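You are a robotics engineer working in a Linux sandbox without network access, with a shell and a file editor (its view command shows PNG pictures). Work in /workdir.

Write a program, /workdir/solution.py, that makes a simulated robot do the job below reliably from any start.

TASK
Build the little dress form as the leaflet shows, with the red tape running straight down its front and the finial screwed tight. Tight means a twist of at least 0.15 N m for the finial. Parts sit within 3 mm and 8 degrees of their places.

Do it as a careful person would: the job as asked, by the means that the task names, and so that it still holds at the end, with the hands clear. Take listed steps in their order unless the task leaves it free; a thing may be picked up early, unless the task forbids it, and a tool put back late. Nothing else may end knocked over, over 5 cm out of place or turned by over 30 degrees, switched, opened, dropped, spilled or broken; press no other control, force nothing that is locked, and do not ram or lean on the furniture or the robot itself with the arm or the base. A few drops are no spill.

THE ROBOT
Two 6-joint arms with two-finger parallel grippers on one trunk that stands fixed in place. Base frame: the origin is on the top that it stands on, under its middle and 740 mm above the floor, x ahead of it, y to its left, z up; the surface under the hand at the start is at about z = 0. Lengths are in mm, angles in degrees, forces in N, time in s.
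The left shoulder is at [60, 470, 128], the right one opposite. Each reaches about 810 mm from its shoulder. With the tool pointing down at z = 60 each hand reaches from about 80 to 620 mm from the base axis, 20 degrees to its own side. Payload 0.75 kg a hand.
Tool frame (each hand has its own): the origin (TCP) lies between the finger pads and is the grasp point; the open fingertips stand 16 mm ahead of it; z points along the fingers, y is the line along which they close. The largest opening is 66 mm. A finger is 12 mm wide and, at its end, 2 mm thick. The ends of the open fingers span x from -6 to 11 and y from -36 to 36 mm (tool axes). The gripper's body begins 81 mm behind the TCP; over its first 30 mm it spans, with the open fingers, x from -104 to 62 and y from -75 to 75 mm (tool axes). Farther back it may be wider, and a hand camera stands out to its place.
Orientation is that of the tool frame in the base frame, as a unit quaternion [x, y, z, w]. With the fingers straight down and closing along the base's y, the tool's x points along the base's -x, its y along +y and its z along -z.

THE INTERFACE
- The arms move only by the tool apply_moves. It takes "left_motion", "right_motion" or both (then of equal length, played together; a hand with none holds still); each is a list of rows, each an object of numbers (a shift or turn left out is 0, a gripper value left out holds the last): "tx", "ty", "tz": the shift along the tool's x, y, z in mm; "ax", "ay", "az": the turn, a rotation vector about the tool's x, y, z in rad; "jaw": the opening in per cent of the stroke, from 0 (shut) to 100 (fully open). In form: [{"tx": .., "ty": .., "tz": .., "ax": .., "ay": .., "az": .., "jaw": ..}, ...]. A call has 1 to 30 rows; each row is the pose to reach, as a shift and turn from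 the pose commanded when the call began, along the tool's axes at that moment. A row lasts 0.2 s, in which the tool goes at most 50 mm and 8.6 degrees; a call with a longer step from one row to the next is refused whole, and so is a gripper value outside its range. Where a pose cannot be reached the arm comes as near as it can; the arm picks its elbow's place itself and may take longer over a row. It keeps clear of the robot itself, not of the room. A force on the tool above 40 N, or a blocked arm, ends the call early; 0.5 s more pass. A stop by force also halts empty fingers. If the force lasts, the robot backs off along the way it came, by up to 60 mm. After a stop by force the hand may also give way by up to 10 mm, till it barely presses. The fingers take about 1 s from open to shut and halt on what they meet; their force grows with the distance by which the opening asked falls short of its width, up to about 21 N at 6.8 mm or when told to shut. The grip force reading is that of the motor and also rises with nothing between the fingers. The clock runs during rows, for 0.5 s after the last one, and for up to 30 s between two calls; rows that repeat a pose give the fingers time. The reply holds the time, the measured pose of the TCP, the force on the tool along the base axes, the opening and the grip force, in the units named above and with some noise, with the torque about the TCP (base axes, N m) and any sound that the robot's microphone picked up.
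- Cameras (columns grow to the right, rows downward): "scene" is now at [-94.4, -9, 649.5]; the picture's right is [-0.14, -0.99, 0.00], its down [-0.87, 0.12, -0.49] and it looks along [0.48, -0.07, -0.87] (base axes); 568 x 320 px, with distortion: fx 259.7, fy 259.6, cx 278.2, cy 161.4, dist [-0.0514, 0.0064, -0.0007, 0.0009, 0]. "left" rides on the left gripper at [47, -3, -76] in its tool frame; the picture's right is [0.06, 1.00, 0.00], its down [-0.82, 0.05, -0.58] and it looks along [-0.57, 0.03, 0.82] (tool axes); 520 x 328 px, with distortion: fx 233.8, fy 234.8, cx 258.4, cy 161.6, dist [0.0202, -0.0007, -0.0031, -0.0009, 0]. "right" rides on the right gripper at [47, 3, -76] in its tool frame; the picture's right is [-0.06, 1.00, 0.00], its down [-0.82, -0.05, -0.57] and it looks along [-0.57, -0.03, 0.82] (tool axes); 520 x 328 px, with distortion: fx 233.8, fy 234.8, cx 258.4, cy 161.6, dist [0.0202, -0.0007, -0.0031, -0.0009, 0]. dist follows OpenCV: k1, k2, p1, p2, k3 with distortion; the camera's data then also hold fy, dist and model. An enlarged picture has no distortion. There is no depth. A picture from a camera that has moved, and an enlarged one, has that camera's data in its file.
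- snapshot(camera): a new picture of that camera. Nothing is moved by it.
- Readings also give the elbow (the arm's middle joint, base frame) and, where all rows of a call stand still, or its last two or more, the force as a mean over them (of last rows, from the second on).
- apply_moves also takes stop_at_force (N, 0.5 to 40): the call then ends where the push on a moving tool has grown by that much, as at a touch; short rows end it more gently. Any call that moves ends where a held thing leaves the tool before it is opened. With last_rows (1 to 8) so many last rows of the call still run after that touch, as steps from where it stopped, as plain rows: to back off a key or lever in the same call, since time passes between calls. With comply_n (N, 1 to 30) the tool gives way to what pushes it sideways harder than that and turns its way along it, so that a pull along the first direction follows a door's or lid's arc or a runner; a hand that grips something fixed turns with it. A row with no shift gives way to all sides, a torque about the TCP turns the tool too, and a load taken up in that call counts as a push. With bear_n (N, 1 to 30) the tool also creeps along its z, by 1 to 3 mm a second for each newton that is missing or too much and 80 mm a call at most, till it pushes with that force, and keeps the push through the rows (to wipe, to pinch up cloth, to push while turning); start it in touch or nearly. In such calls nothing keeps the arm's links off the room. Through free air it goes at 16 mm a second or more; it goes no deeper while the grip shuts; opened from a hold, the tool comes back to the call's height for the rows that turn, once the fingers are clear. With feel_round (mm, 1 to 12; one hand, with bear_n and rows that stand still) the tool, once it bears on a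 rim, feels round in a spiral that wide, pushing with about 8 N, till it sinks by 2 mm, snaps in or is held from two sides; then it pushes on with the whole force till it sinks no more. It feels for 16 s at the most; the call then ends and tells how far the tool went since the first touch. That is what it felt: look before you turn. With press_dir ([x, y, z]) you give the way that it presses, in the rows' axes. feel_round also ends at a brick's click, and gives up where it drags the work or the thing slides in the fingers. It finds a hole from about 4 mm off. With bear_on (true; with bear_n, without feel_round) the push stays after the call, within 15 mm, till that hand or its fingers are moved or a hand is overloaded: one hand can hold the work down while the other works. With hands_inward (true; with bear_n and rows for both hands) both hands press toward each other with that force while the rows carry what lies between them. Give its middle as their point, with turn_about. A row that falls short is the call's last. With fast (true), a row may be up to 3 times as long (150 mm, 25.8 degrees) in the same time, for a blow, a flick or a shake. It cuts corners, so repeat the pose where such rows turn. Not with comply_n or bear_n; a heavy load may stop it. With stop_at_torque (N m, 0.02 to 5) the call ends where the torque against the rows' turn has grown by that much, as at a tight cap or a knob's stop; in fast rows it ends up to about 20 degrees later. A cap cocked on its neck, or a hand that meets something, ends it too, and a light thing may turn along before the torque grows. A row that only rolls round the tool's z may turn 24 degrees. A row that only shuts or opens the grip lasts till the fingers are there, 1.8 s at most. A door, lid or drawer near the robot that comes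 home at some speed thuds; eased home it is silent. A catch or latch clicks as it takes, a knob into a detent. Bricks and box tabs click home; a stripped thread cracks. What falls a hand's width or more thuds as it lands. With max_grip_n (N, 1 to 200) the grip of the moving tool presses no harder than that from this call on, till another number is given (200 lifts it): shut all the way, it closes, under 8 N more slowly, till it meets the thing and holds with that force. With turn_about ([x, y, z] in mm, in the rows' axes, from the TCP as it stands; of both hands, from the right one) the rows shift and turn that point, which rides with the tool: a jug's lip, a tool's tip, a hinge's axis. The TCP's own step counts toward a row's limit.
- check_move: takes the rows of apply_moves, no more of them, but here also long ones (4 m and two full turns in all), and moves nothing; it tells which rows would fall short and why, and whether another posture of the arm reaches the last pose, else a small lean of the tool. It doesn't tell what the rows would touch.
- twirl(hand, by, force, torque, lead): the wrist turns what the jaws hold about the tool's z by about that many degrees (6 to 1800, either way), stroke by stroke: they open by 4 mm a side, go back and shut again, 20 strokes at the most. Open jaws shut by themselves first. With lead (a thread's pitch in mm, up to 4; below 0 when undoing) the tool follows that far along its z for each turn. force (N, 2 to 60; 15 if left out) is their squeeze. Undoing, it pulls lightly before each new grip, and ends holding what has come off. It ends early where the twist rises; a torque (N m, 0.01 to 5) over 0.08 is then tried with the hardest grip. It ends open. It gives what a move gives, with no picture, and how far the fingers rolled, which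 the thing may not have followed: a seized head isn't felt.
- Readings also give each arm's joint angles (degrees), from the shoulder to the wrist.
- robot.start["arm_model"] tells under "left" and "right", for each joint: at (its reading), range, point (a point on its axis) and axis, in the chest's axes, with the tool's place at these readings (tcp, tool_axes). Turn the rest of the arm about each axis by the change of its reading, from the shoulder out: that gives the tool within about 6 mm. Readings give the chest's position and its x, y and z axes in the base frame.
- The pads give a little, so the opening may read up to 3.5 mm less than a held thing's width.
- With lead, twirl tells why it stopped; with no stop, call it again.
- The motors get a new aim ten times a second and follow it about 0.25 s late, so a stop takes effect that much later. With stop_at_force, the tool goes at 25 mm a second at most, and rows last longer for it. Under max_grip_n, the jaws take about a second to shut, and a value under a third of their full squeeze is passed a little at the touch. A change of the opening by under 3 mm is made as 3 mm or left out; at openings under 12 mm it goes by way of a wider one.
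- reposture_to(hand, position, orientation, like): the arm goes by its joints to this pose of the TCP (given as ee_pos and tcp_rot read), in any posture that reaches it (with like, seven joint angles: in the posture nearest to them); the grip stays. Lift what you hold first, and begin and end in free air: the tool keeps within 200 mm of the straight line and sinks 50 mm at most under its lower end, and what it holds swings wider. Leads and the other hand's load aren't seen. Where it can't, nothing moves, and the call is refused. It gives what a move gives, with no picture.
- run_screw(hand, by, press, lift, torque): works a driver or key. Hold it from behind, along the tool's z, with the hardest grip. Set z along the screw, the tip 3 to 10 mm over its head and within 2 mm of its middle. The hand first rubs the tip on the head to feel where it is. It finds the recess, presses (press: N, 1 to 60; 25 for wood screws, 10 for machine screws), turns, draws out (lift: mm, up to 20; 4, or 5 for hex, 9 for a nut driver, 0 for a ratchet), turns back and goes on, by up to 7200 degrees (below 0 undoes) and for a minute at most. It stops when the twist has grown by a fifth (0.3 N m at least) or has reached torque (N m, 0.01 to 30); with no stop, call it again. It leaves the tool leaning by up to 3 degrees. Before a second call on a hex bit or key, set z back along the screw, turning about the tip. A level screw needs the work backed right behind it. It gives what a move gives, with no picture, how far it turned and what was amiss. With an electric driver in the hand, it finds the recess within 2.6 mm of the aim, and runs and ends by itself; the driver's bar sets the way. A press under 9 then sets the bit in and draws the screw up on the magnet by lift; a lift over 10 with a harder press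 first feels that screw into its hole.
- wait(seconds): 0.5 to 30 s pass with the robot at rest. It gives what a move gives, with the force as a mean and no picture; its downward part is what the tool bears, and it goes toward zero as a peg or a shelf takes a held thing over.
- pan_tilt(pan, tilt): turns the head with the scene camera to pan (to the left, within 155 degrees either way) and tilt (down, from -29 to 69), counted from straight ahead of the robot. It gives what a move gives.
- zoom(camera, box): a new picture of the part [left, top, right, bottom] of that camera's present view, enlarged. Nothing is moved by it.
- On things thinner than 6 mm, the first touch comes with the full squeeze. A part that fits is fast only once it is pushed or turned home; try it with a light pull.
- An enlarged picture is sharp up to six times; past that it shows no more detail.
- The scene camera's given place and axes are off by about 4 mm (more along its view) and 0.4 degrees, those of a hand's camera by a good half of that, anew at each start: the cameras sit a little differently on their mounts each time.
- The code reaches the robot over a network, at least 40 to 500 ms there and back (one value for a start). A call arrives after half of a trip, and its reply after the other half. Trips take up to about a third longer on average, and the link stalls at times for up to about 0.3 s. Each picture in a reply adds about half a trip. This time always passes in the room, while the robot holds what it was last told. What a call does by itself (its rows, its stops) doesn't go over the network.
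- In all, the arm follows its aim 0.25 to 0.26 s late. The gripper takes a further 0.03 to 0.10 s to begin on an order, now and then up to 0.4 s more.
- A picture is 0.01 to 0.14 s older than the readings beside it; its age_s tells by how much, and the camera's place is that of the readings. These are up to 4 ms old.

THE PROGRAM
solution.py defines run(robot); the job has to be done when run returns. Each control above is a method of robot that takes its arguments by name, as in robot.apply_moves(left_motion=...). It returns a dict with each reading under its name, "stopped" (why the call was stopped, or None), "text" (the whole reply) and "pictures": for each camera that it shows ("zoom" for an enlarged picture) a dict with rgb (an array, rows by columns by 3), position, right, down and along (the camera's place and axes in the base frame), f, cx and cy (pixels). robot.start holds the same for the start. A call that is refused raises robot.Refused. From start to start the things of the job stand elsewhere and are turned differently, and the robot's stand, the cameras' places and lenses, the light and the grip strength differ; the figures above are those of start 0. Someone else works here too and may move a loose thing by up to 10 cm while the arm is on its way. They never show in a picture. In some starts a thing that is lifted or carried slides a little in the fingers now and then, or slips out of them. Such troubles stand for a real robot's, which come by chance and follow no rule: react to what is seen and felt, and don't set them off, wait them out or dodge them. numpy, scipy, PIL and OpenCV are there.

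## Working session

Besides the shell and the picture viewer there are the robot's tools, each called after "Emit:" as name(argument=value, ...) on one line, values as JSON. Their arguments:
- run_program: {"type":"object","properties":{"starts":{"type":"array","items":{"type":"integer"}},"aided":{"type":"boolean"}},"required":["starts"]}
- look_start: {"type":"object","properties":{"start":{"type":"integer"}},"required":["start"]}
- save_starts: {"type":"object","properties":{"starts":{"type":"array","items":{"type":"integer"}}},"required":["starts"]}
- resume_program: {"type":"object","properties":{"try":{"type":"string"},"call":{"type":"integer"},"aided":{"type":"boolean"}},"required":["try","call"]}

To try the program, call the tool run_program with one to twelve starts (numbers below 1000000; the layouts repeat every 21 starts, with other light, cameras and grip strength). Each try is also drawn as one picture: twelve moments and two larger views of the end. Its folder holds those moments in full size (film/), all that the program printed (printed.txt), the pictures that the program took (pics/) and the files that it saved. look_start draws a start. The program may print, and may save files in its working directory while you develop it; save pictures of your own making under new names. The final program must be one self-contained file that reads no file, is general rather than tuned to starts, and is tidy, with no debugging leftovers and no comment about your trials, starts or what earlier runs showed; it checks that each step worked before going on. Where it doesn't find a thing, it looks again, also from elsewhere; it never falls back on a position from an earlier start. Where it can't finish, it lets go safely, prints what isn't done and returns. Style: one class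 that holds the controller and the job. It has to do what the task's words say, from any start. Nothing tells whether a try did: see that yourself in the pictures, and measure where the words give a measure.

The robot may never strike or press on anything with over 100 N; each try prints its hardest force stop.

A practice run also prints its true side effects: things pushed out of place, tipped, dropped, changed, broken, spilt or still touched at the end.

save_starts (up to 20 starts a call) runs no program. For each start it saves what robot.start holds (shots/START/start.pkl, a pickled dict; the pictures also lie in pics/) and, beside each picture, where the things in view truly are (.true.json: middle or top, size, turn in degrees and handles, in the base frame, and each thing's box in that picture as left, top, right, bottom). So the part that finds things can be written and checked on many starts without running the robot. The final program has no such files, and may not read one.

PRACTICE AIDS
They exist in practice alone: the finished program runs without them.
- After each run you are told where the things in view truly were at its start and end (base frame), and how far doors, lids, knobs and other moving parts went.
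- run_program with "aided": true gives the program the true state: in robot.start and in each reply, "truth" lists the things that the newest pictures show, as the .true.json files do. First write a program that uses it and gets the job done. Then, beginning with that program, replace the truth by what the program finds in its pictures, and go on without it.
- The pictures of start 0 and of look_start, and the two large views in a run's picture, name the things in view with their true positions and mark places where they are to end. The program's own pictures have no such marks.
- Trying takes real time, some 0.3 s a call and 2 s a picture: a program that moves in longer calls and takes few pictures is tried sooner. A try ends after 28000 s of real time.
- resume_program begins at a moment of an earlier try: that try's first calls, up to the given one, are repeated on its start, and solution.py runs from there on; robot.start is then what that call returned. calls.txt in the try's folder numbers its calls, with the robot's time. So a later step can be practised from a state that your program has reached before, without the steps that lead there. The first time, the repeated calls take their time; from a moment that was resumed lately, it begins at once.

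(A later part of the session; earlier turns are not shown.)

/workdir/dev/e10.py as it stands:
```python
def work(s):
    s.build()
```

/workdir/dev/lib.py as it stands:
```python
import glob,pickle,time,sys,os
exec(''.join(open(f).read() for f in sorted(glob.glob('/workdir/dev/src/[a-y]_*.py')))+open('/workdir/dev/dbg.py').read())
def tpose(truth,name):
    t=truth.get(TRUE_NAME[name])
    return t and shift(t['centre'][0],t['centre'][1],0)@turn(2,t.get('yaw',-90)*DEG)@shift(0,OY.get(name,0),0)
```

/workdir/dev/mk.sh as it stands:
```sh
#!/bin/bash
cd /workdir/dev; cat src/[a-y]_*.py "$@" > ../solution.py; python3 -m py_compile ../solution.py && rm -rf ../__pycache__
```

Emit:
run_program(starts=[20,105,106,107,108,109,110,111,112,113,114])

```text
start 20: the program ran to its end; ended at 1184 s after 597 calls; force stops 0; side effects: none; picture: runs/051_start20/film.png
truly, at the start (base frame, mm): turned column middle [207.0, 377.0, 32.0], turned 46.0 degrees; hem plate middle [175.0, -317.0, 14.0], turned 177.0 degrees; hip section middle [304.0, 269.0, 30.0], turned 61.0 degrees; waist section middle [90.0, -108.0, 26.0], turned -85.0 degrees; bust section middle [41.0, 163.0, 25.0], turned -9.0 degrees; shoulder section middle [367.0, -13.0, 33.0], turned 96.0 degrees; neck piece middle [255.0, -57.0, 9.0], turned -106.0 degrees; neck cap middle [369.0, 88.0, 5.0], turned 156.0 degrees; finial middle [131.0, 302.0, 15.0], turned 3.0 degrees; iron foot middle [180.0, 50.0, 17.0], turned -90.0 degrees; leaflet middle [510.0, 286.0, 133.0], turned -88.0 degrees
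truly, at the end (base frame, mm): turned column middle [180.0, 50.0, 54.0], turned 91.0 degrees; hem plate middle [180.0, 50.0, 88.0], turned -87.0 degrees; hip section middle [182.0, 49.0, 120.0], turned -89.0 degrees; waist section middle [181.0, 49.0, 164.0], turned -91.0 degrees; bust section middle [178.0, 49.0, 202.0], turned -93.0 degrees; shoulder section middle [180.0, 49.0, 249.0], turned -91.0 degrees; neck piece middle [181.0, 49.0, 256.0], turned -16.0 degrees; neck cap middle [181.0, 49.0, 269.0], turned -68.0 degrees; finial middle [180.0, 49.0, 288.0], turned -50.0 degrees; leaflet middle [510.0, 286.0, 133.0], turned -88.0 degrees
The dress form is built, its finial tightened with 0.24 N m.

start 105: the program ran to its end; ended at 1187 s after 647 calls; force stops 0; side effects: none; picture: runs/051_start105/film.png
truly, at the start (base frame, mm): turned column middle [98.0, 118.0, 32.0], turned 6.0 degrees; hem plate middle [25.0, -260.0, 14.0], turned 99.0 degrees; hip section middle [240.0, 124.0, 30.0], turned 7.0 degrees; waist section middle [247.0, -175.0, 26.0], turned 16.0 degrees; bust section middle [216.0, 306.0, 25.0], turned -85.0 degrees; shoulder section middle [116.0, -304.0, 33.0], turned -76.0 degrees; neck piece middle [21.0, -84.0, 9.0], turned -30.0 degrees; neck cap middle [41.0, 171.0, 5.0], turned 60.0 degrees; finial middle [103.0, 314.0, 15.0], turned 65.0 degrees; leaflet middle [483.0, 284.0, 133.0], turned -93.0 degrees
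truly, at the end (base frame, mm): turned column middle [180.0, 0.0, 54.0], turned 92.0 degrees; hem plate middle [180.0, 0.0, 88.0], turned 94.0 degrees; hip section middle [182.0, 0.0, 120.0], turned -89.0 degrees; waist section middle [180.0, 0.0, 164.0], turned -91.0 degrees; bust section middle [177.0, -1.0, 202.0], turned -92.0 degrees; shoulder section middle [179.0, -1.0, 249.0], turned -91.0 degrees; neck piece middle [180.0, -2.0, 256.0], turned -29.0 degrees; neck cap middle [180.0, -1.0, 269.0], turned 164.0 degrees; finial middle [180.0, -1.0, 288.0], turned -150.0 degrees; leaflet middle [483.0, 284.0, 133.0], turned -93.0 degrees
The dress form is built, its finial tightened with 0.20 N m.

start 106: the program ran to its end; ended at 1210 s after 750 calls; force stops 0; side effects: none; picture: runs/051_start106/film.png
truly, at the start (base frame, mm): turned column middle [182.0, 210.0, 32.0], turned -21.0 degrees; hem plate middle [35.0, -219.0, 14.0], turned 106.0 degrees; hip section middle [225.0, 82.0, 30.0], turned -119.0 degrees; waist section middle [237.0, -184.0, 26.0], turned 31.0 degrees; bust section middle [325.0, 22.0, 25.0], turned -62.0 degrees; shoulder section middle [348.0, -120.0, 33.0], turned -96.0 degrees; neck piece middle [94.0, 116.0, 9.0], turned -83.0 degrees; neck cap middle [-13.0, 198.0, 5.0], turned 22.0 degrees; finial middle [149.0, 371.0, 15.0], turned 159.0 degrees; iron foot middle [180.0, -50.0, 17.0], turned -90.0 degrees; leaflet middle [498.0, 239.0, 133.0], turned -93.0 degrees
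truly, at the end (base frame, mm): turned column middle [180.0, -50.0, 54.0], turned 90.0 degrees; hem plate middle [179.0, -49.0, 88.0], turned 92.0 degrees; hip section middle [181.0, -49.0, 120.0], turned -91.0 degrees; waist section middle [180.0, -49.0, 164.0], turned -92.0 degrees; bust section middle [176.0, -49.0, 202.0], turned -91.0 degrees; shoulder section middle [178.0, -49.0, 249.0], turned -89.0 degrees; neck piece middle [179.0, -49.0, 256.0], turned -97.0 degrees; neck cap middle [179.0, -49.0, 269.0], turned -50.0 degrees; finial middle [179.0, -49.0, 288.0], turned 107.0 degrees; leaflet middle [498.0, 239.0, 133.0], turned -93.0 degrees
The dress form is built, its finial tightened with 0.23 N m.

start 107: the program ran to its end; ended at 1280 s after 736 calls; force stops 0; side effects: none; picture: runs/051_start107/film.png
truly, at the start (base frame, mm): turned column middle [131.0, 84.0, 32.0], turned -172.0 degrees; hem plate middle [193.0, -191.0, 14.0], turned 122.0 degrees; hip section middle [168.0, 299.0, 30.0], turned 58.0 degrees; waist section middle [362.0, -61.0, 26.0], turned 127.0 degrees; bust section middle [10.0, 237.0, 25.0], turned 158.0 degrees; shoulder section middle [16.0, -328.0, 33.0], turned 36.0 degrees; neck piece middle [349.0, -156.0, 9.0], turned 115.0 degrees; neck cap middle [213.0, 61.0, 5.0], turned 27.0 degrees; finial middle [283.0, 254.0, 15.0], turned 39.0 degrees; leaflet middle [473.0, 241.0, 133.0], turned -91.0 degrees
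truly, at the end (base frame, mm): turned column middle [180.0, -50.0, 54.0], turned -88.0 degrees; hem plate middle [180.0, -50.0, 88.0], turned 92.0 degrees; hip section middle [182.0, -50.0, 120.0], turned -90.0 degrees; waist section middle [181.0, -50.0, 164.0], turned -93.0 degrees; bust section middle [178.0, -50.0, 202.0], turned -93.0 degrees; shoulder section middle [180.0, -50.0, 249.0], turned -90.0 degrees; neck piece middle [181.0, -51.0, 256.0], turned 129.0 degrees; neck cap middle [180.0, -50.0, 269.0], turned -3.0 degrees; finial middle [180.0, -50.0, 288.0], turned -102.0 degrees; leaflet middle [473.0, 241.0, 133.0], turned -91.0 degrees
The dress form is built, its finial tightened with 0.23 N m.

start 108: the program ran to its end; ended at 1153 s after 663 calls; force stops 0; side effects: none; picture: runs/051_start108/film.png
truly, at the start (base frame, mm): turned column middle [247.0, 211.0, 32.0], turned -164.0 degrees; hem plate middle [3.0, -173.0, 14.0], turned 78.0 degrees; hip section middle [345.0, -90.0, 30.0], turned 148.0 degrees; waist section middle [138.0, -238.0, 26.0], turned 137.0 degrees; bust section middle [124.0, 134.0, 25.0], turned -21.0 degrees; shoulder section middle [351.0, -385.0, 33.0], turned 94.0 degrees; neck piece middle [73.0, -327.0, 9.0], turned -179.0 degrees; neck cap middle [341.0, 68.0, 5.0], turned 111.0 degrees; finial middle [61.0, 289.0, 15.0], turned -166.0 degrees; leaflet middle [498.0, 201.0, 133.0], turned -85.0 degrees; iron foot middle [180.0, -50.0, 17.0], turned -90.0 degrees
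truly, at the end (base frame, mm): turned column middle [180.0, -50.0, 54.0], turned -88.0 degrees; hem plate middle [180.0, -50.0, 88.0], turned 95.0 degrees; hip section middle [182.0, -50.0, 120.0], turned -88.0 degrees; waist section middle [181.0, -50.0, 164.0], turned -90.0 degrees; bust section middle [177.0, -50.0, 202.0], turned -89.0 degrees; shoulder section middle [179.0, -50.0, 249.0], turned -90.0 degrees; neck piece middle [180.0, -51.0, 256.0], turned 19.0 degrees; neck cap middle [180.0, -50.0, 269.0], turned 83.0 degrees; finial middle [180.0, -50.0, 288.0], turned 114.0 degrees; leaflet middle [498.0, 201.0, 133.0], turned -85.0 degrees
The dress form is built, its finial tightened with 0.22 N m.

start 109: the program ran to its end; ended at 1147 s after 692 calls; force stops 0; side effects: none; picture: runs/051_start109/film.png
truly, at the start (base frame, mm): turned column middle [258.0, 301.0, 32.0], turned -77.0 degrees; hem plate middle [167.0, -104.0, 14.0], turned 122.0 degrees; hip section middle [90.0, 301.0, 30.0], turned 106.0 degrees; waist section middle [114.0, -255.0, 26.0], turned -54.0 degrees; bust section middle [262.0, 385.0, 25.0], turned 61.0 degrees; shoulder section middle [366.0, -175.0, 33.0], turned 71.0 degrees; neck piece middle [69.0, -150.0, 9.0], turned -117.0 degrees; neck cap middle [171.0, 189.0, 5.0], turned -90.0 degrees; finial middle [14.0, 315.0, 15.0], turned -52.0 degrees; leaflet middle [468.0, 217.0, 133.0], turned -102.0 degrees
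truly, at the end (base frame, mm): turned column middle [180.0, 50.0, 54.0], turned 92.0 degrees; hem plate middle [180.0, 50.0, 88.0], turned -85.0 degrees; hip section middle [182.0, 50.0, 120.0], turned -88.0 degrees; waist section middle [180.0, 50.0, 164.0], turned -90.0 degrees; bust section middle [177.0, 50.0, 202.0], turned -90.0 degrees; shoulder section middle [179.0, 49.0, 249.0], turned -90.0 degrees; neck piece middle [179.0, 50.0, 256.0], turned -116.0 degrees; neck cap middle [179.0, 50.0, 269.0], turned 105.0 degrees; finial middle [179.0, 49.0, 288.0], turned 122.0 degrees; leaflet middle [468.0, 217.0, 133.0], turned -102.0 degrees
The dress form is built, its finial tightened with 0.23 N m.

start 110: the program ran to its end; ended at 1710 s after 1142 calls; force stops 0; side effects: none; picture: runs/051_start110/film.png
truly, at the start (base frame, mm): turned column middle [321.0, 204.0, 32.0], turned 141.0 degrees; hem plate middle [19.0, -140.0, 14.0], turned 166.0 degrees; hip section middle [196.0, 198.0, 30.0], turned -171.0 degrees; waist section middle [252.0, -397.0, 26.0], turned -32.0 degrees; bust section middle [330.0, 53.0, 25.0], turned 30.0 degrees; shoulder section middle [190.0, -286.0, 33.0], turned 61.0 degrees; neck piece middle [25.0, -338.0, 9.0], turned -142.0 degrees; neck cap middle [116.0, 222.0, 5.0], turned 92.0 degrees; finial middle [100.0, 119.0, 15.0], turned -141.0 degrees; leaflet middle [505.0, 184.0, 133.0], turned -87.0 degrees; iron foot middle [180.0, -50.0, 17.0], turned -90.0 degrees
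truly, at the end (base frame, mm): turned column middle [180.0, -50.0, 54.0], turned 92.0 degrees; hem plate middle [180.0, -50.0, 88.0], turned -87.0 degrees; hip section middle [182.0, -51.0, 120.0], turned -89.0 degrees; waist section middle [181.0, -51.0, 164.0], turned -91.0 degrees; bust section middle [178.0, -51.0, 202.0], turned -91.0 degrees; shoulder section middle [180.0, -51.0, 249.0], turned -91.0 degrees; neck piece middle [182.0, -51.0, 256.0], turned -180.0 degrees; neck cap middle [181.0, -51.0, 269.0], turned 89.0 degrees; finial middle [181.0, -51.0, 288.0], turned -147.0 degrees; leaflet middle [505.0, 184.0, 133.0], turned -87.0 degrees
The dress form is built, its finial tightened with 0.23 N m.

start 111: the program ran to its end; ended at 1169 s after 609 calls; force stops 0; side effects: none; picture: runs/051_start111/film.png
truly, at the start (base frame, mm): turned column middle [216.0, 154.0, 32.0], turned -31.0 degrees; hem plate middle [155.0, -291.0, 14.0], turned 20.0 degrees; hip section middle [16.0, 128.0, 30.0], turned -165.0 degrees; waist section middle [197.0, -104.0, 26.0], turned 168.0 degrees; bust section middle [164.0, 247.0, 25.0], turned -137.0 degrees; shoulder section middle [28.0, -135.0, 33.0], turned 139.0 degrees; neck piece middle [32.0, -281.0, 9.0], turned -79.0 degrees; neck cap middle [244.0, 473.0, 5.0], turned 110.0 degrees; finial middle [53.0, 248.0, 15.0], turned -106.0 degrees; leaflet middle [435.0, 204.0, 133.0], turned -90.0 degrees
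truly, at the end (base frame, mm): turned column middle [180.0, 50.0, 54.0], turned 92.0 degrees; hem plate middle [180.0, 50.0, 88.0], turned -86.0 degrees; hip section middle [182.0, 51.0, 120.0], turned -88.0 degrees; waist section middle [181.0, 51.0, 164.0], turned -91.0 degrees; bust section middle [177.0, 51.0, 202.0], turned -92.0 degrees; shoulder section middle [179.0, 51.0, 249.0], turned -90.0 degrees; neck piece middle [180.0, 51.0, 256.0], turned 27.0 degrees; neck cap middle [180.0, 50.0, 269.0], turned 82.0 degrees; finial middle [180.0, 51.0, 288.0], turned -23.0 degrees; leaflet middle [435.0, 204.0, 133.0], turned -90.0 degrees
The dress form is built, its finial tightened with 0.19 N m.

start 112: the program ran to its end; ended at 1257 s after 725 calls; force stops 0; side effects: none; picture: runs/051_start112/film.png
truly, at the start (base frame, mm): turned column middle [291.0, -98.0, 32.0], turned 112.0 degrees; hem plate middle [137.0, -200.0, 14.0], turned 177.0 degrees; hip section middle [125.0, 151.0, 30.0], turned 172.0 degrees; waist section middle [266.0, -292.0, 26.0], turned -162.0 degrees; bust section middle [266.0, 176.0, 25.0], turned 100.0 degrees; shoulder section middle [12.0, -123.0, 33.0], turned -33.0 degrees; neck piece middle [171.0, -303.0, 9.0], turned -100.0 degrees; neck cap middle [240.0, 305.0, 5.0], turned -38.0 degrees; finial middle [258.0, 366.0, 15.0], turned 113.0 degrees; leaflet middle [471.0, 200.0, 133.0], turned -94.0 degrees; iron foot middle [180.0, -50.0, 17.0], turned -90.0 degrees
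truly, at the end (base frame, mm): turned column middle [180.0, -50.0, 54.0], turned 91.0 degrees; hem plate middle [180.0, -50.0, 88.0], turned 93.0 degrees; hip section middle [182.0, -50.0, 120.0], turned -89.0 degrees; waist section middle [181.0, -49.0, 164.0], turned -91.0 degrees; bust section middle [178.0, -49.0, 202.0], turned -93.0 degrees; shoulder section middle [180.0, -49.0, 249.0], turned -90.0 degrees; neck piece middle [180.0, -50.0, 256.0], turned -55.0 degrees; neck cap middle [180.0, -48.0, 269.0], turned 171.0 degrees; finial middle [180.0, -49.0, 288.0], turned -28.0 degrees; leaflet middle [471.0, 200.0, 133.0], turned -94.0 degrees
The dress form is built, its finial tightened with 0.23 N m.

start 113: the program ran to its end; ended at 1519 s after 974 calls; force stops 0; side effects: none; picture: runs/051_start113/film.png
truly, at the start (base frame, mm): turned column middle [156.0, 282.0, 32.0], turned 134.0 degrees; hem plate middle [39.0, -305.0, 14.0], turned -56.0 degrees; hip section middle [333.0, 61.0, 30.0], turned 169.0 degrees; waist section middle [142.0, -201.0, 26.0], turned 124.0 degrees; bust section middle [273.0, 188.0, 25.0], turned -99.0 degrees; shoulder section middle [342.0, -396.0, 33.0], turned 112.0 degrees; neck piece middle [307.0, -145.0, 9.0], turned -41.0 degrees; neck cap middle [3.0, 249.0, 5.0], turned 60.0 degrees; finial middle [175.0, 119.0, 15.0], turned -148.0 degrees; iron foot middle [180.0, -50.0, 17.0], turned -90.0 degrees; leaflet middle [509.0, 116.0, 133.0], turned -88.0 degrees
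truly, at the end (base frame, mm): turned column middle [180.0, -50.0, 54.0], turned 91.0 degrees; hem plate middle [180.0, -50.0, 88.0], turned 92.0 degrees; hip section middle [182.0, -50.0, 120.0], turned -90.0 degrees; waist section middle [180.0, -50.0, 164.0], turned -92.0 degrees; bust section middle [177.0, -50.0, 202.0], turned -91.0 degrees; shoulder section middle [179.0, -50.0, 249.0], turned -89.0 degrees; neck piece middle [179.0, -50.0, 256.0], turned -71.0 degrees; neck cap middle [179.0, -50.0, 269.0], turned 148.0 degrees; finial middle [180.0, -50.0, 288.0], turned -93.0 degrees
The dress form is built, its finial tightened with 0.22 N m.

start 114: the program ran to its end; ended at 1026 s after 628 calls; force stops 0; side effects: none; picture: runs/051_start114/film.png
truly, at the start (base frame, mm): turned column middle [153.0, 180.0, 32.0], turned -2.0 degrees; hem plate middle [276.0, -291.0, 14.0], turned 13.0 degrees; hip section middle [289.0, 181.0, 30.0], turned -124.0 degrees; waist section middle [304.0, -158.0, 26.0], turned 139.0 degrees; bust section middle [213.0, 337.0, 25.0], turned 169.0 degrees; shoulder section middle [423.0, -201.0, 33.0], turned 179.0 degrees; neck piece middle [207.0, -75.0, 9.0], turned 125.0 degrees; neck cap middle [64.0, 130.0, 5.0], turned 91.0 degrees; finial middle [27.0, 252.0, 15.0], turned 150.0 degrees; leaflet middle [460.0, 217.0, 133.0], turned -88.0 degrees; iron foot middle [180.0, 50.0, 17.0], turned -90.0 degrees
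truly, at the end (base frame, mm): turned column middle [180.0, 50.0, 54.0], turned 92.0 degrees; hem plate middle [180.0, 50.0, 88.0], turned 94.0 degrees; hip section middle [182.0, 50.0, 120.0], turned -89.0 degrees; waist section middle [180.0, 49.0, 164.0], turned -91.0 degrees; bust section middle [177.0, 49.0, 202.0], turned -92.0 degrees; shoulder section middle [179.0, 49.0, 249.0], turned -90.0 degrees; neck piece middle [180.0, 49.0, 256.0], turned 35.0 degrees; neck cap middle [180.0, 50.0, 269.0], turned -150.0 degrees; finial middle [180.0, 49.0, 288.0], turned -33.0 degrees; leaflet middle [460.0, 217.0, 133.0], turned -88.0 degrees
The dress form is built, its finial tightened with 0.19 N m.
```

View /workdir/runs/051_start20/film.png

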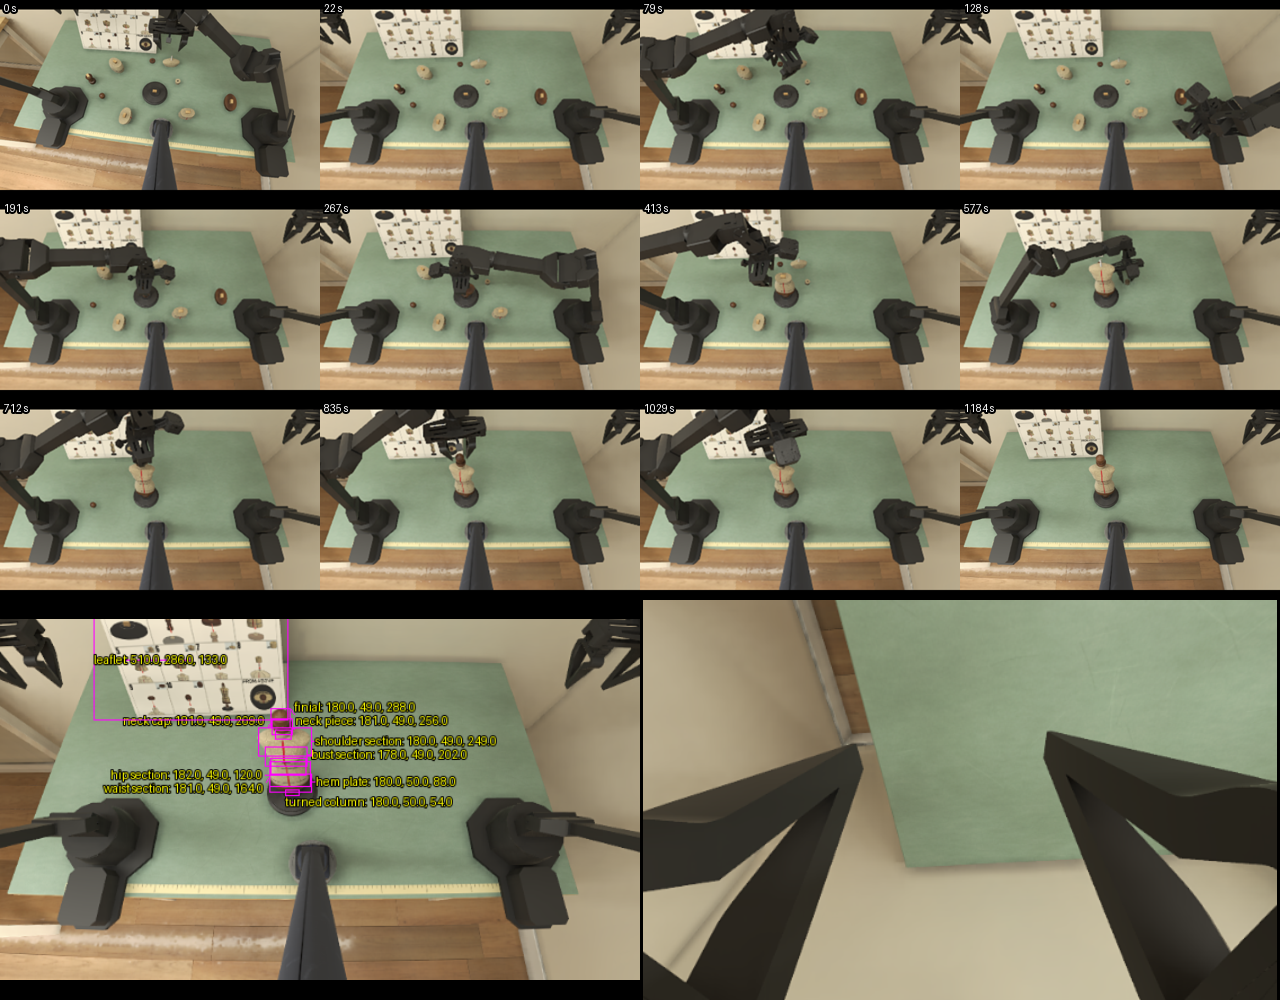

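View /workdir/runs/051_start110/film.png

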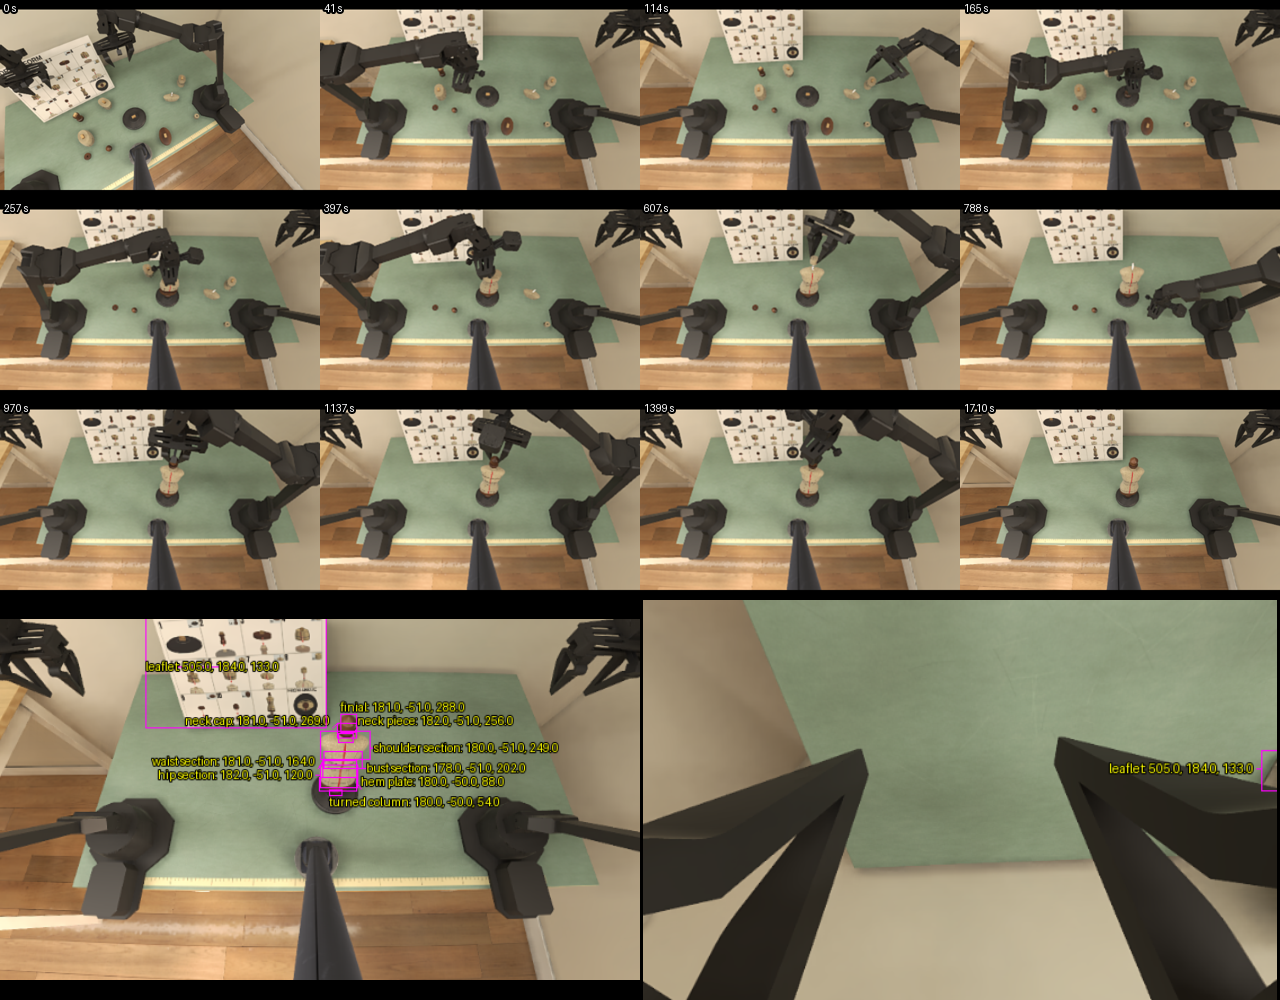

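```bash
cd /workdir/runs; ls 051_start110 | head; sed -n 1,12p 051_start110/calls.txt | cut -c1-250; for d in 051_start*; do echo $d; grep -iE 'stop|left the|thud|short|refus|sound' $d/calls.txt | cut -c1-200 | grep -v stop_at_torque | head -5; done; df -h /workdir | tail -1
```

```text
calls.txt
film
film.png
pics
printed.txt
solution.py
1 2.2 s apply_moves
2 4.2 s apply_moves
3 6.9 s apply_moves
4 10.1 s apply_moves
5 11.5 s pan_tilt
6 11.7 s snapshot
7 13.1 s pan_tilt
8 13.2 s snapshot
9 13.4 s snapshot
10 13.6 s zoom
11 15.2 s zoom
12 16.5 s zoom
051_start105
051_start106
051_start107
051_start108
051_start109
051_start110
051_start111
051_start112
051_start113
051_start114
051_start20
/dev/vda        252G  5.5G   76G   7% /
```

```bash
cd /workdir/runs; cat ../dev/mont.py ../dev/crop.py; ls 051_start110/pics | grep png | awk -F_ '$1>330 && $1<760' | tr '\n' ' '; echo; awk '$2>560 && $2<860 {printf "%s:%s ", $1, substr($4,1,2)}' 051_start110/calls.txt; echo;  awk '{printf "%s", substr($4,1,1)} NR%100==0{print ""}' 051_start113/calls.txt; cut -d' ' -f5- 051_start*/calls.txt | sort | uniq -c
```

```text
import cv2,numpy as np,sys,glob
def mont(ims,cols,out,scale=1):
    h=max(i.shape[0] for i in ims); w=max(i.shape[1] for i in ims)
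    ims=[np.pad(i,((0,h-i.shape[0]),(0,w-i.shape[1]),(0,0))) for i in ims]
    while len(ims)%cols: ims.append(np.zeros_like(ims[0]))
    m=np.vstack([np.hstack(ims[i:i+cols]) for i in range(0,len(ims),cols)])
    if scale!=1: m=cv2.resize(m,None,fx=scale,fy=scale,interpolation=cv2.INTER_AREA if scale<1 else cv2.INTER_CUBIC)
    cv2.imwrite(out,m)
if __name__=='__main__':
    mont([cv2.imread(f) for f in sys.argv[3:]],int(sys.argv[1]),'/workdir/pics/t.png',float(sys.argv[2]))
"""crop.py COLS SIZE name RUN:n ... -> crops round the part's last fit"""
from lib import *
from mont import mont
cols,size,name=int(sys.argv[1]),int(sys.argv[2]),sys.argv[3]; out=[]; cache={}
for a in sys.argv[4:]:
    if a in PARTS: name=a; continue
    if ':' in a: run,a=a.split(':')
    if run not in cache: cache[run]=pickle.load(open(f'../runs/{run}/views.pkl','rb'))
    v=cache[run][int(a)]; im=cv2.imdecode(v.jpg,1)[:,:,::-1]; f=[f for f in v.fits if f.name==name][-1]
    c=pixels(v,carry(f.pose,middle_of(name))); h=v.f/f.pose[2,3]*(max(SOLIDS[name][0].high[0],BODY_HEIGHT[name]/2)+14); k=size/2/h
    im=cv2.warpAffine(np.ascontiguousarray(im),np.array([[k,0,size/2-k*c[0]],[0,k,size/2-k*c[1]]]),(size,size),flags=cv2.INTER_CUBIC)
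    for g in v.fits:
        if g is f or g.name!=name:
            for p in g.at: cv2.circle(im,tuple(int(x) for x in ((p-c)*k+size/2)*16),16,(255,0,255) if g.surprise<30 else (0,0,255),-1,cv2.LINE_AA,4)
    cv2.putText(im,'%s %s %.2f'%(a,v.camera,f.share),(3,14),0,0.5,(0,255,255),1); out.append(im)
mont(out,cols,'../pics/t.png')
340_right.png 347_right.png 352_right.png 354_right.png 356_right.png 363_right.png 368_right.png 369_zoom.png 371_right.png 372_zoom.png 374_right.png 375_zoom.png 386_right.png 387_zoom.png 397_right.png 398_zoom.png 408_right.png 409_zoom.png 423_right.png 426_right.png 427_zoom.png 437_right.png 438_zoom.png 449_right.png 450_zoom.png 464_right.png 468_right.png 469_zoom.png 479_right.png 480_zoom.png 494_right.png 497_right.png 498_zoom.png 513_right.png 516_right.png 517_zoom.png 528_right.png 529_zoom.png 545_right.png 548_right.png 549_zoom.png 564_right.png 568_right.png 569_zoom.png 582_right.png 595_right.png 599_zoom.png 600_zoom.png 601_zoom.png 602_zoom.png 603_zoom.png 607_right.png 609_right.png 611_right.png 619_right.png 623_right.png 624_zoom.png 626_right.png 627_zoom.png 648_right.png 655_right.png 660_right.png 662_right.png 664_right.png 671_right.png 674_right.png 675_zoom.png 677_right.png 678_zoom.png 694_right.png 700_right.png 704_right.png 706_right.png 708_right.png 716_right.png 719_right.png 720_zoom.png 723_right.png 724_zoom.png 740_right.png 743_right.png 744_zoom.png 748_right.png 758_right.png 
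383:ap 384:ap 385:sn 386:zo 387:ap 388:ap 389:ap 390:ap 391:ap 392:ap 393:ap 394:ap 395:ap 396:sn 397:zo 398:ap 399:ap 400:ap 401:ap 402:ap 403:ap 404:ap 405:ap 406:ap 407:sn 408:zo 409:ap 410:ap 411:ap 412:ap 413:ap 414:ap 415:ap 416:ap 417:ap 418:ap 419:ap 420:ap 421:ap 422:sn 423:ap 424:ap 425:sn 426:zo 427:ap 428:ap 429:ap 430:ap 431:ap 432:ap 433:ap 434:ap 435:ap 436:sn 437:zo 438:ap 439:ap 440:ap 441:ap 442:ap 443:ap 444:ap 445:ap 446:ap 447:ap 448:ap 449:ap 450:ap 451:sn 452:ap 453:ap 454:sn 455:zo 456:ap 457:ap 458:ap 459:ap 460:ap 461:ap 462:ap 463:ap 464:ap 465:ap 466:ap 467:ap 468:ap 469:sn 470:ap 471:ap 472:sn 473:zo 474:ap 475:ap 476:ap 477:ap 478:ap 479:ap 480:ap 481:ap 482:ap 483:ap 484:sn 485:zo 486:ap 487:ap 488:ap 489:ap 490:ap 491:ap 492:ap 493:ap 494:ap 495:ap 496:ap 497:ap 498:ap 499:ap 500:sn 501:ap 502:ap 503:sn 504:zo 505:ap 506:ap 507:ap 508:ap 509:ap 510:ap 511:ap 512:ap 513:ap 514:ap 515:ap 516:ap 517:ap 518:ap 519:sn 520:ap 521:ap 522:sn 523:zo 524:ap 525:ap 526:ap 527:ap 528:ap 529:ap 530:ap 531:ap 532:ap 533:ap 534:ap 535:ap 536:sn 537:ap 538:ap 539:ap 540:ap 541:ap 542:ap 543:ap 544:ap 545:ap 546:ap 547:ap 548:sn 549:ap 550:ap 551:ap 552:zo 553:zo 554:zo 555:zo 556:zo 557:ch 558:ap 559:ap 560:sn 561:ap 562:sn 563:ap 564:sn 565:ap 566:ap 567:ap 568:ap 569:ap 570:ap 571:sn 572:ap 573:ap 574:ap 575:sn 576:zo 577:ap 578:sn 579:zo 580:ap 581:ap 582:ap 583:ap 584:ap 585:ap 586:ap 587:ap 588:ap 589:ap 590:ap 591:ap 592:ap 593:ap 594:ap 595:ap 596:ap 597:ap 598:ap 599:ap 600:sn 601:ap 602:ap 603:ap 604:ap 605:ap 606:sn 607:ch 608:ap 609:ap 610:ap 611:sn 612:ap 613:sn 614:ap 615:sn 616:ap 617:ap 618:ap 619:ap 620:ap 621:ap 622:sn 
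aaaapspsszzzzzzzzzzzzzasaasaasaaasasaasasaasasaasasasaasaasacasasasaaaaaasaszaszaaaaaaaaaaaasaaaaasa
accasasasaaaaaasaaaszaszaaaaaaaaaaasaaaaasaacaasasasaaaaaasaaszaszaaaaaaaaaaaasaaaaasaacasasasaaaaaa
saaszaszaaaaaaaaaaasaaaaasaacasasasaaaaaasaaszaszaaaaaaaaaaaasaaaaasaacasasasaaaaaasaaszaszaaaaaaaaa
aasaaaaascaasasasaaaaaasaaaszaszaaaaaaaaaaaaaaaaaaaasaaaaasaacasasasaaaaaasaaszaszaaaaaaaaaaaszaaaaa
aaaaaszaaaaaaaaaaszaaaaaaaaaaaaaaasaaaaasaacaaasasasaaaaaasaaaszaszaaaaaaaaaaaaaasaaszaaasaaaaaaaaaa
szaaawwawwawwawwawwawwawwawwawwawwawwawwawwaaaaasaaaaaaaaszaaaawwawwawwawwawwawwawwawwawwawwawwawwaw
waaaaasaaaaaaasaaaaaaasaaaaaaaaszaaaaaawwawwawwawwawwawwawwawwawwawwawwawwawwaaaaasaaaaaaaaszaaawwaw
wawwawwawwawwawwawwawwawwawwawwawwaaaaasaaaaaaaasaaaaaaasaaaaaaasaaaaaaaasaaaaaaasaaaaaaaaasaaaaaaas
aaaaaaasaaaaaaasaaaaaaaaszaaaawwawwawwawwawwawwawwawwawwawwawwawwawwaaaaasaaaaaaaaaaszaaaaawwawwawwa
wwawwawwawwawwawwawwawwawwawwaaaaaszaaawwawwawwawwawwawwaaszaszaaaaaaaaazz   8163 
```

```bash
cd /workdir/runs/051_start110/pics; python3 ../../../dev/mont.py 3 0.9 363_right.png 368_right.png 369_zoom.png 374_right.png 375_zoom.png 387_zoom.png 423_right.png 427_zoom.png 464_right.png 494_right.png 513_right.png 569_zoom.png
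```

```text
(no output)
```

View /workdir/pics/t.png

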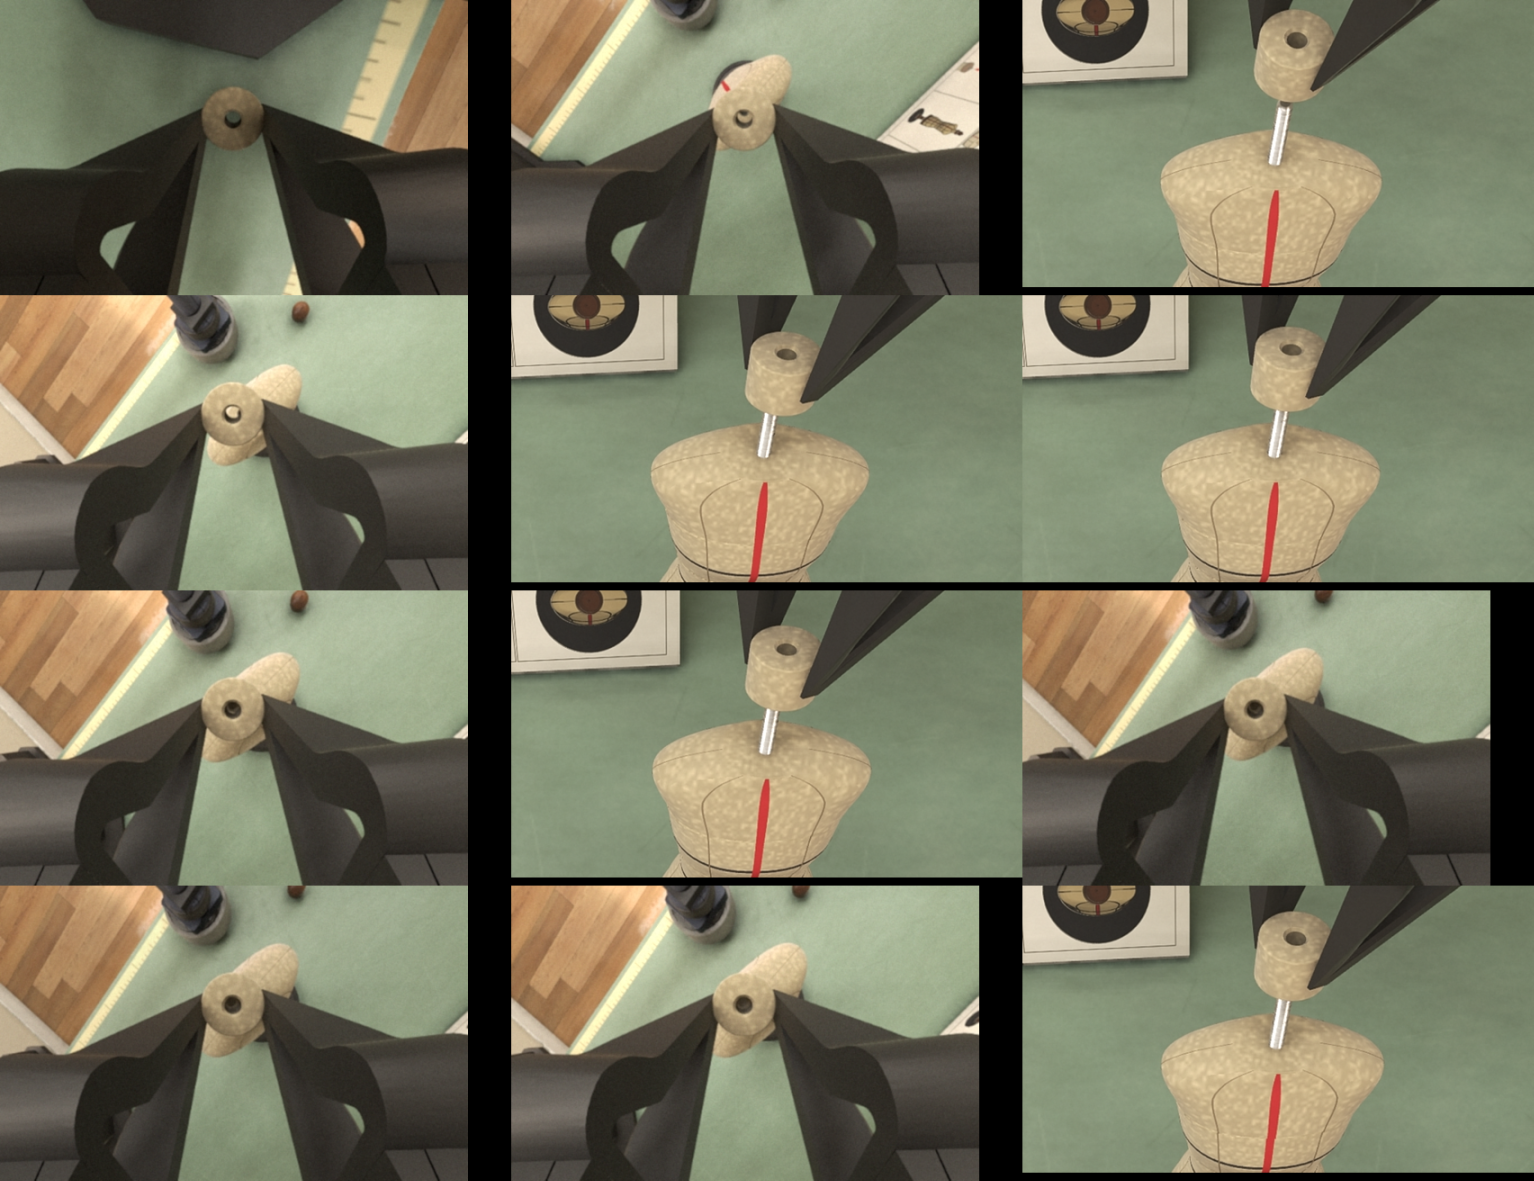

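```bash
cd /workdir/dev; cat dbg.py; cat show.sh; ./mk.sh dbg.py e10.py
```

```text
import pickle, time, signal, traceback
np.set_printoptions(precision=2, suppress=True, linewidth=200, legacy='1.25')
TRUE_NAME={'foot':'iron foot','column':'turned column','hem':'hem plate','hip':'hip section','waist':'waist section','bust':'bust section','shoulder':'shoulder section','neck':'neck piece','cap':'neck cap','finial':'finial'}
OY={'hip':-1.75,'bust':2.8,'shoulder':1.0,'waist':-0.3}
FULL_HEIGHT={name: max(o.high[2] for o in SOLIDS[name]) for name in PARTS}
def deg6(s): return np.r_[s[:3],s[3:]/DEG].round(1)
LAST=Record(fit=None,scores=[]); plain_fit=fit_part; plain_like=likeness
def fit_part(view,name,*a):
    f=plain_fit(view,name,*a)
    if f and getattr(view,'measuring',0):
        LAST.fit=Record(name=name,pose=f.pose,share=f.share,count=f.count,surprise=np.inf,at=f.edges.at,solids=[(o,T) for o,_,T in view.solids],balls=view.balls); view.fits.append(LAST.fit)
    return f
def likeness(view,stuff,name,fit,known):
    r=plain_like(view,stuff,name,fit,known); LAST.scores.append((r,name,(view.cam0@fit.pose)[2,2] if hasattr(view,'cam0') else 0)); return r
class Debug(DressFormBuilder):
    def __init__(s,robot,state=None):
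        s.moves=[]; s.states={}; s.pending=[]; s.truth={}; s.views=[]; s.logf=open('log.txt','w'); s.t0=time.time()
        class Tap:
            def __getattr__(_,k):
                a=getattr(robot,k)
                if not callable(a) or isinstance(a,type): return a
                def f(**kw):
                    try: r=a(**kw)
                    except robot.Refused as e: s.ncall+=1; s.say('REFUSED',k,str(e)[:150],[f.name for f in traceback.extract_stack()[-6:-1]]); raise
                    for t in r.get('truth') or []: s.truth[t['name']]=t
                    s.ncall+=1; s.text=r.get('text')
                    if r.get('heard'): s.say('SOUND',r['heard'])
                    if r.get('stopped') and 'torque' not in r['stopped'] or k=='apply_moves' and 'short' in r['text']: s.say('STOP',r['stopped'] or [l for l in r['text'].split('\n') if 'short' in l])
                    return r
                return f
        s.ncall=0
        for t in robot.start.get('truth') or []: s.truth[t['name']]=t
        def made(e,*a): Exception.__init__(e,*a); s.say('SETBACK',*a,[f.name for f in traceback.extract_stack()[-5:-1]])
        Setback.__init__=made
        if state: s.__dict__.update(state); s.robot=Tap()
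        else: super().__init__(Tap())
    def save(s):
        s.states[s.ncall]=pickle.dumps({k:v for k,v in s.__dict__.items() if not callable(v) and k not in ('robot','moves','states','pending','views','logf','t0','lenses','reply')}|{'reply':{k:v for k,v in s.reply.items() if k!='pictures'},'lenses':{c:dict(l,rgb=np.zeros(l['rgb'].shape[:2]+(0,))) for c,l in s.lenses.items()}})
    def send(s,hand,commands,jaw=None,**o):
        a=s.arms[hand]; m=Record(call=s.ncall+1,hand=hand,c0=a.command.copy(),q0=a.q.copy(),rows=np.array(commands),jaw=jaw,load=a.load,who=[f.name for f in traceback.extract_stack()[-5:-1]])
        try: return super().send(hand,commands,jaw,**o)
        finally: m.q=a.q.copy(); m.opening=a.opening; m.force=s.reply[hand+'_force']; m.moment=s.reply[hand+'_moment']; s.moves.append(m)
    def measure(s,view,name):
        view.measuring=getattr(view,'measuring',0)+1
        try: return super().measure(view,name)
        finally: view.measuring-=1
    def learn(s,m,names,noise,limit=np.inf):
        r=super().learn(m,names,noise,limit)
        if limit<99: LAST.fit.surprise=r
        return r
    def track(s,view,name,doubt):
        A=s.grip_pose(name); n=len(view.fits); r=super().track(view,name,doubt)
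        if len(view.fits)>n+1 and view.fits[n].surprise>=30: s.say('TRACK',name,view.camera,r,deg6(between(A,s.grip_pose(name))) if r else '','v%d'%view.n)
        return r
    def read_tape(s,view,name):
        a=s.tape.get(name); h=heading(s.place(name)); super().read_tape(view,name)
        if s.tape.get(name)!=a: s.say('tape',name,s.tape[name],'FLIP'*int(abs(wrap(heading(s.place(name))-h))>1))
    def say(s,*a): s.pending+=[('[%d]'%s.ncall,)+a]
    def out(s,*a): print(*a,file=s.logf,flush=True)
    def take(s,camera,box=None):
        v=super().take(camera,box); v.fits=[]; v.n=len(s.views); v.call=s.ncall; v.tag=getattr(s,'tag','')
        v.cam0=s.camera(camera); v.q={h:s.arms[h].q.copy() for h in HANDS}
        s.flush(); s.views.append(v); return v
    def flush(s):
        if s.views and hasattr(s.views[-1],'image'): s.flush1()
        for a in s.pending: s.out(*a)
        s.pending=[]
    def flush1(s):
        v=s.views[-1]; im=cv2.resize(v.rgb[:,:,::-1],None,fx=2,fy=2,interpolation=cv2.INTER_CUBIC)
        for f in v.fits:
            for p in f.at: cv2.circle(im,tuple(int(x) for x in (p+.5)*32-8),16,(255,0,255) if f.surprise<30 else (0,0,255),-1,cv2.LINE_AA,4)
        cv2.putText(im,'%d %s %s'%(v.n,v.camera,v.tag),(5,20),0,0.7,(0,255,255),2)
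        cv2.imwrite('v%03d.jpg'%v.n,im,[cv2.IMWRITE_JPEG_QUALITY,80])
        s.out('   [%d] v'%v.call,v.n,v.camera,v.tag,' '.join('%s:%.2f/%d/%.0f'%(f.name,f.share,f.count,f.surprise) for f in v.fits))
        v.jpg=cv2.imencode('.jpg',v.rgb,[cv2.IMWRITE_JPEG_QUALITY,95,cv2.IMWRITE_JPEG_SAMPLING_FACTOR,cv2.IMWRITE_JPEG_SAMPLING_FACTOR_444])[1]
        del v.image,v.edge_maps,v.solids,v.rgb
    def dump(s):
        s.say('time',round(time.time()-s.t0)); s.flush(); pickle.dump(s.views,open('views.pkl','wb')); s.save(); pickle.dump(s.states,open('states.pkl','wb')); pickle.dump(s.moves,open('moves.pkl','wb'))
    def told(s,name):
        t=s.truth.get(TRUE_NAME[name],{}); return t.get('centre'),t.get('yaw'),t.get('tilt')
    def est(s,name):
        T=s.place(name); return np.r_[(T@shift(0,-OY.get(name,0),FULL_HEIGHT[name]/2))[:3,3],heading(T)/DEG,np.arccos(min(1,T[2,2]))/DEG].round(1)
    def scores(s):
        r=' '.join('%s:%.2f/%.1f'%(n,c,z) for c,n,z in sorted(LAST.scores,reverse=True)[:4]); LAST.scores.clear(); return r
    def identify(s,camera,point):
        n=len(s.views); super().identify(camera,point)
        if len(s.views)>n: s.say('identify v%d'%n,point[:2].round(),s.scores())
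    def seek_on_stack(s,camera):
        n=len(s.views); super().seek_on_stack(camera)
        if len(s.views)>n: s.say('seek v%d'%n,s.scores())
    def adopt(s,view,name,T):
        super().adopt(view,name,T); s.say('adopt',name,s.est(name) if name in s.stored else None,s.told(name))
    def step(s):
        s.save(); return super().step()
    def advance(s):
        s.tag=PARTS[len(s.stack)]; s.save(); return super().advance()
    def pick(s,name,o):
        s.say('grip',name,o.hand,round(o.cost,1),o.opening,round(np.degrees(np.arccos(-o.grip[2,2]))),'q',(s.posture(o.hand,s.place(name)@o.grip)/DEG).round())
        super().pick(name,o); s.say('held',deg6(between(inv(o.grip),s.grip_pose(name))),s.arms[o.hand].opening)
    def accepts(s,h,T,spare):
        r=super().accepts(h,T,spare)
        if not r: s.say('CHECK',spare,s.text.split('(',1)[-1][:60])
        return r
    def put_down(s,h,onward):
        n=s.arms[h].load; s.say('PUT',n,onward); super().put_down(h,onward); s.say('put',n in s.stored and s.est(n),s.told(n))
    def dip(s,name,hand,attempt):
        r=super().dip(name,hand,attempt); s.say('dip',name,attempt,r,deg6(s.off_seat(name)),s.reply[hand+'_force']); return r
    def confirm_seated(s,name,hand):
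        try: super().confirm_seated(name,hand)
        finally: name in s.stored and s.say('set',name in s.stack,deg6(s.off_seat(name)),s.est(name),s.told(name))
    def calibrate(s,h):
        s.tag='cal'; return super().calibrate(h)
    def tell(s):
        return (' '.join('%s'%(s.told(n)[1],) for n in PARTS[:7]),s.told('shoulder')[0],s.told('finial')) if s.truth else ''
    def pinch(s,p,az):
        super().pinch(p,az); s.felt=[]; s.say('pinch',s.arms[p.hand].opening,s.reply[p.hand+'_grasp_force'],s.top,s.tell())
    def watch_top(s,*a,**k):
        super().watch_top(*a,**k); s.top=np.r_[(s.seat('finial')-s.place('foot'))[:2,3],s.off_seat('finial')[2],s.twist_of('shoulder')/DEG].round(1)
    def run_down(s,p):
        super().run_down(p)
        if s.snug: s.say('snug',round((s.azimuth(p)-p.middle)/DEG),s.off_seat('finial')[2].round(1))
    def twist_felt(s,h):
        r=super().twist_felt(h); s.felt.append(r); return r
    def wrench(s,p):
        s.save(); super().wrench(p); s.say('wrench',np.array(s.felt),s.arms[p.hand].opening)
    def straighten(s,p):
        super().straighten(p); s.say('straight',s.top,s.tell())
    def stroke_plan(s):
        p=super().stroke_plan(); s.say('plan',p.hand,round(p.lean/DEG),round(p.middle/DEG),round(p.span/DEG)); return p
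    def tighten(s):
        s.tag='screw'; s.save(); return super().tighten()
    def recover(s,**a):
        s.tag='recover'; s.save(); return super().recover(**a)
    def build(s):
        super().build()
        s.say('END',s.faults(),np.array(s.torques),len(s.stack)==10 and np.array([s.twist_of(n)/DEG for n in PARTS[1:7]]+[s.off_seat('finial')[2]]).round(1),s.tell())
STATE=None; LIMIT=5000
def too_long(*a): raise TimeoutError('real time limit')
def run(robot):
    signal.signal(signal.SIGALRM,too_long); signal.alarm(LIMIT)
    s=Debug(robot,STATE and pickle.loads(STATE))
    try: work(s)
    except Exception:
        s.say(traceback.format_exc()); print(traceback.format_exc()[-200:])
    finally: signal.alarm(0); s.dump()
#!/bin/bash
# condensed log of a run
grep -v '^   \[' /workdir/runs/$1/log.txt | cut -c1-${2:-200}
```

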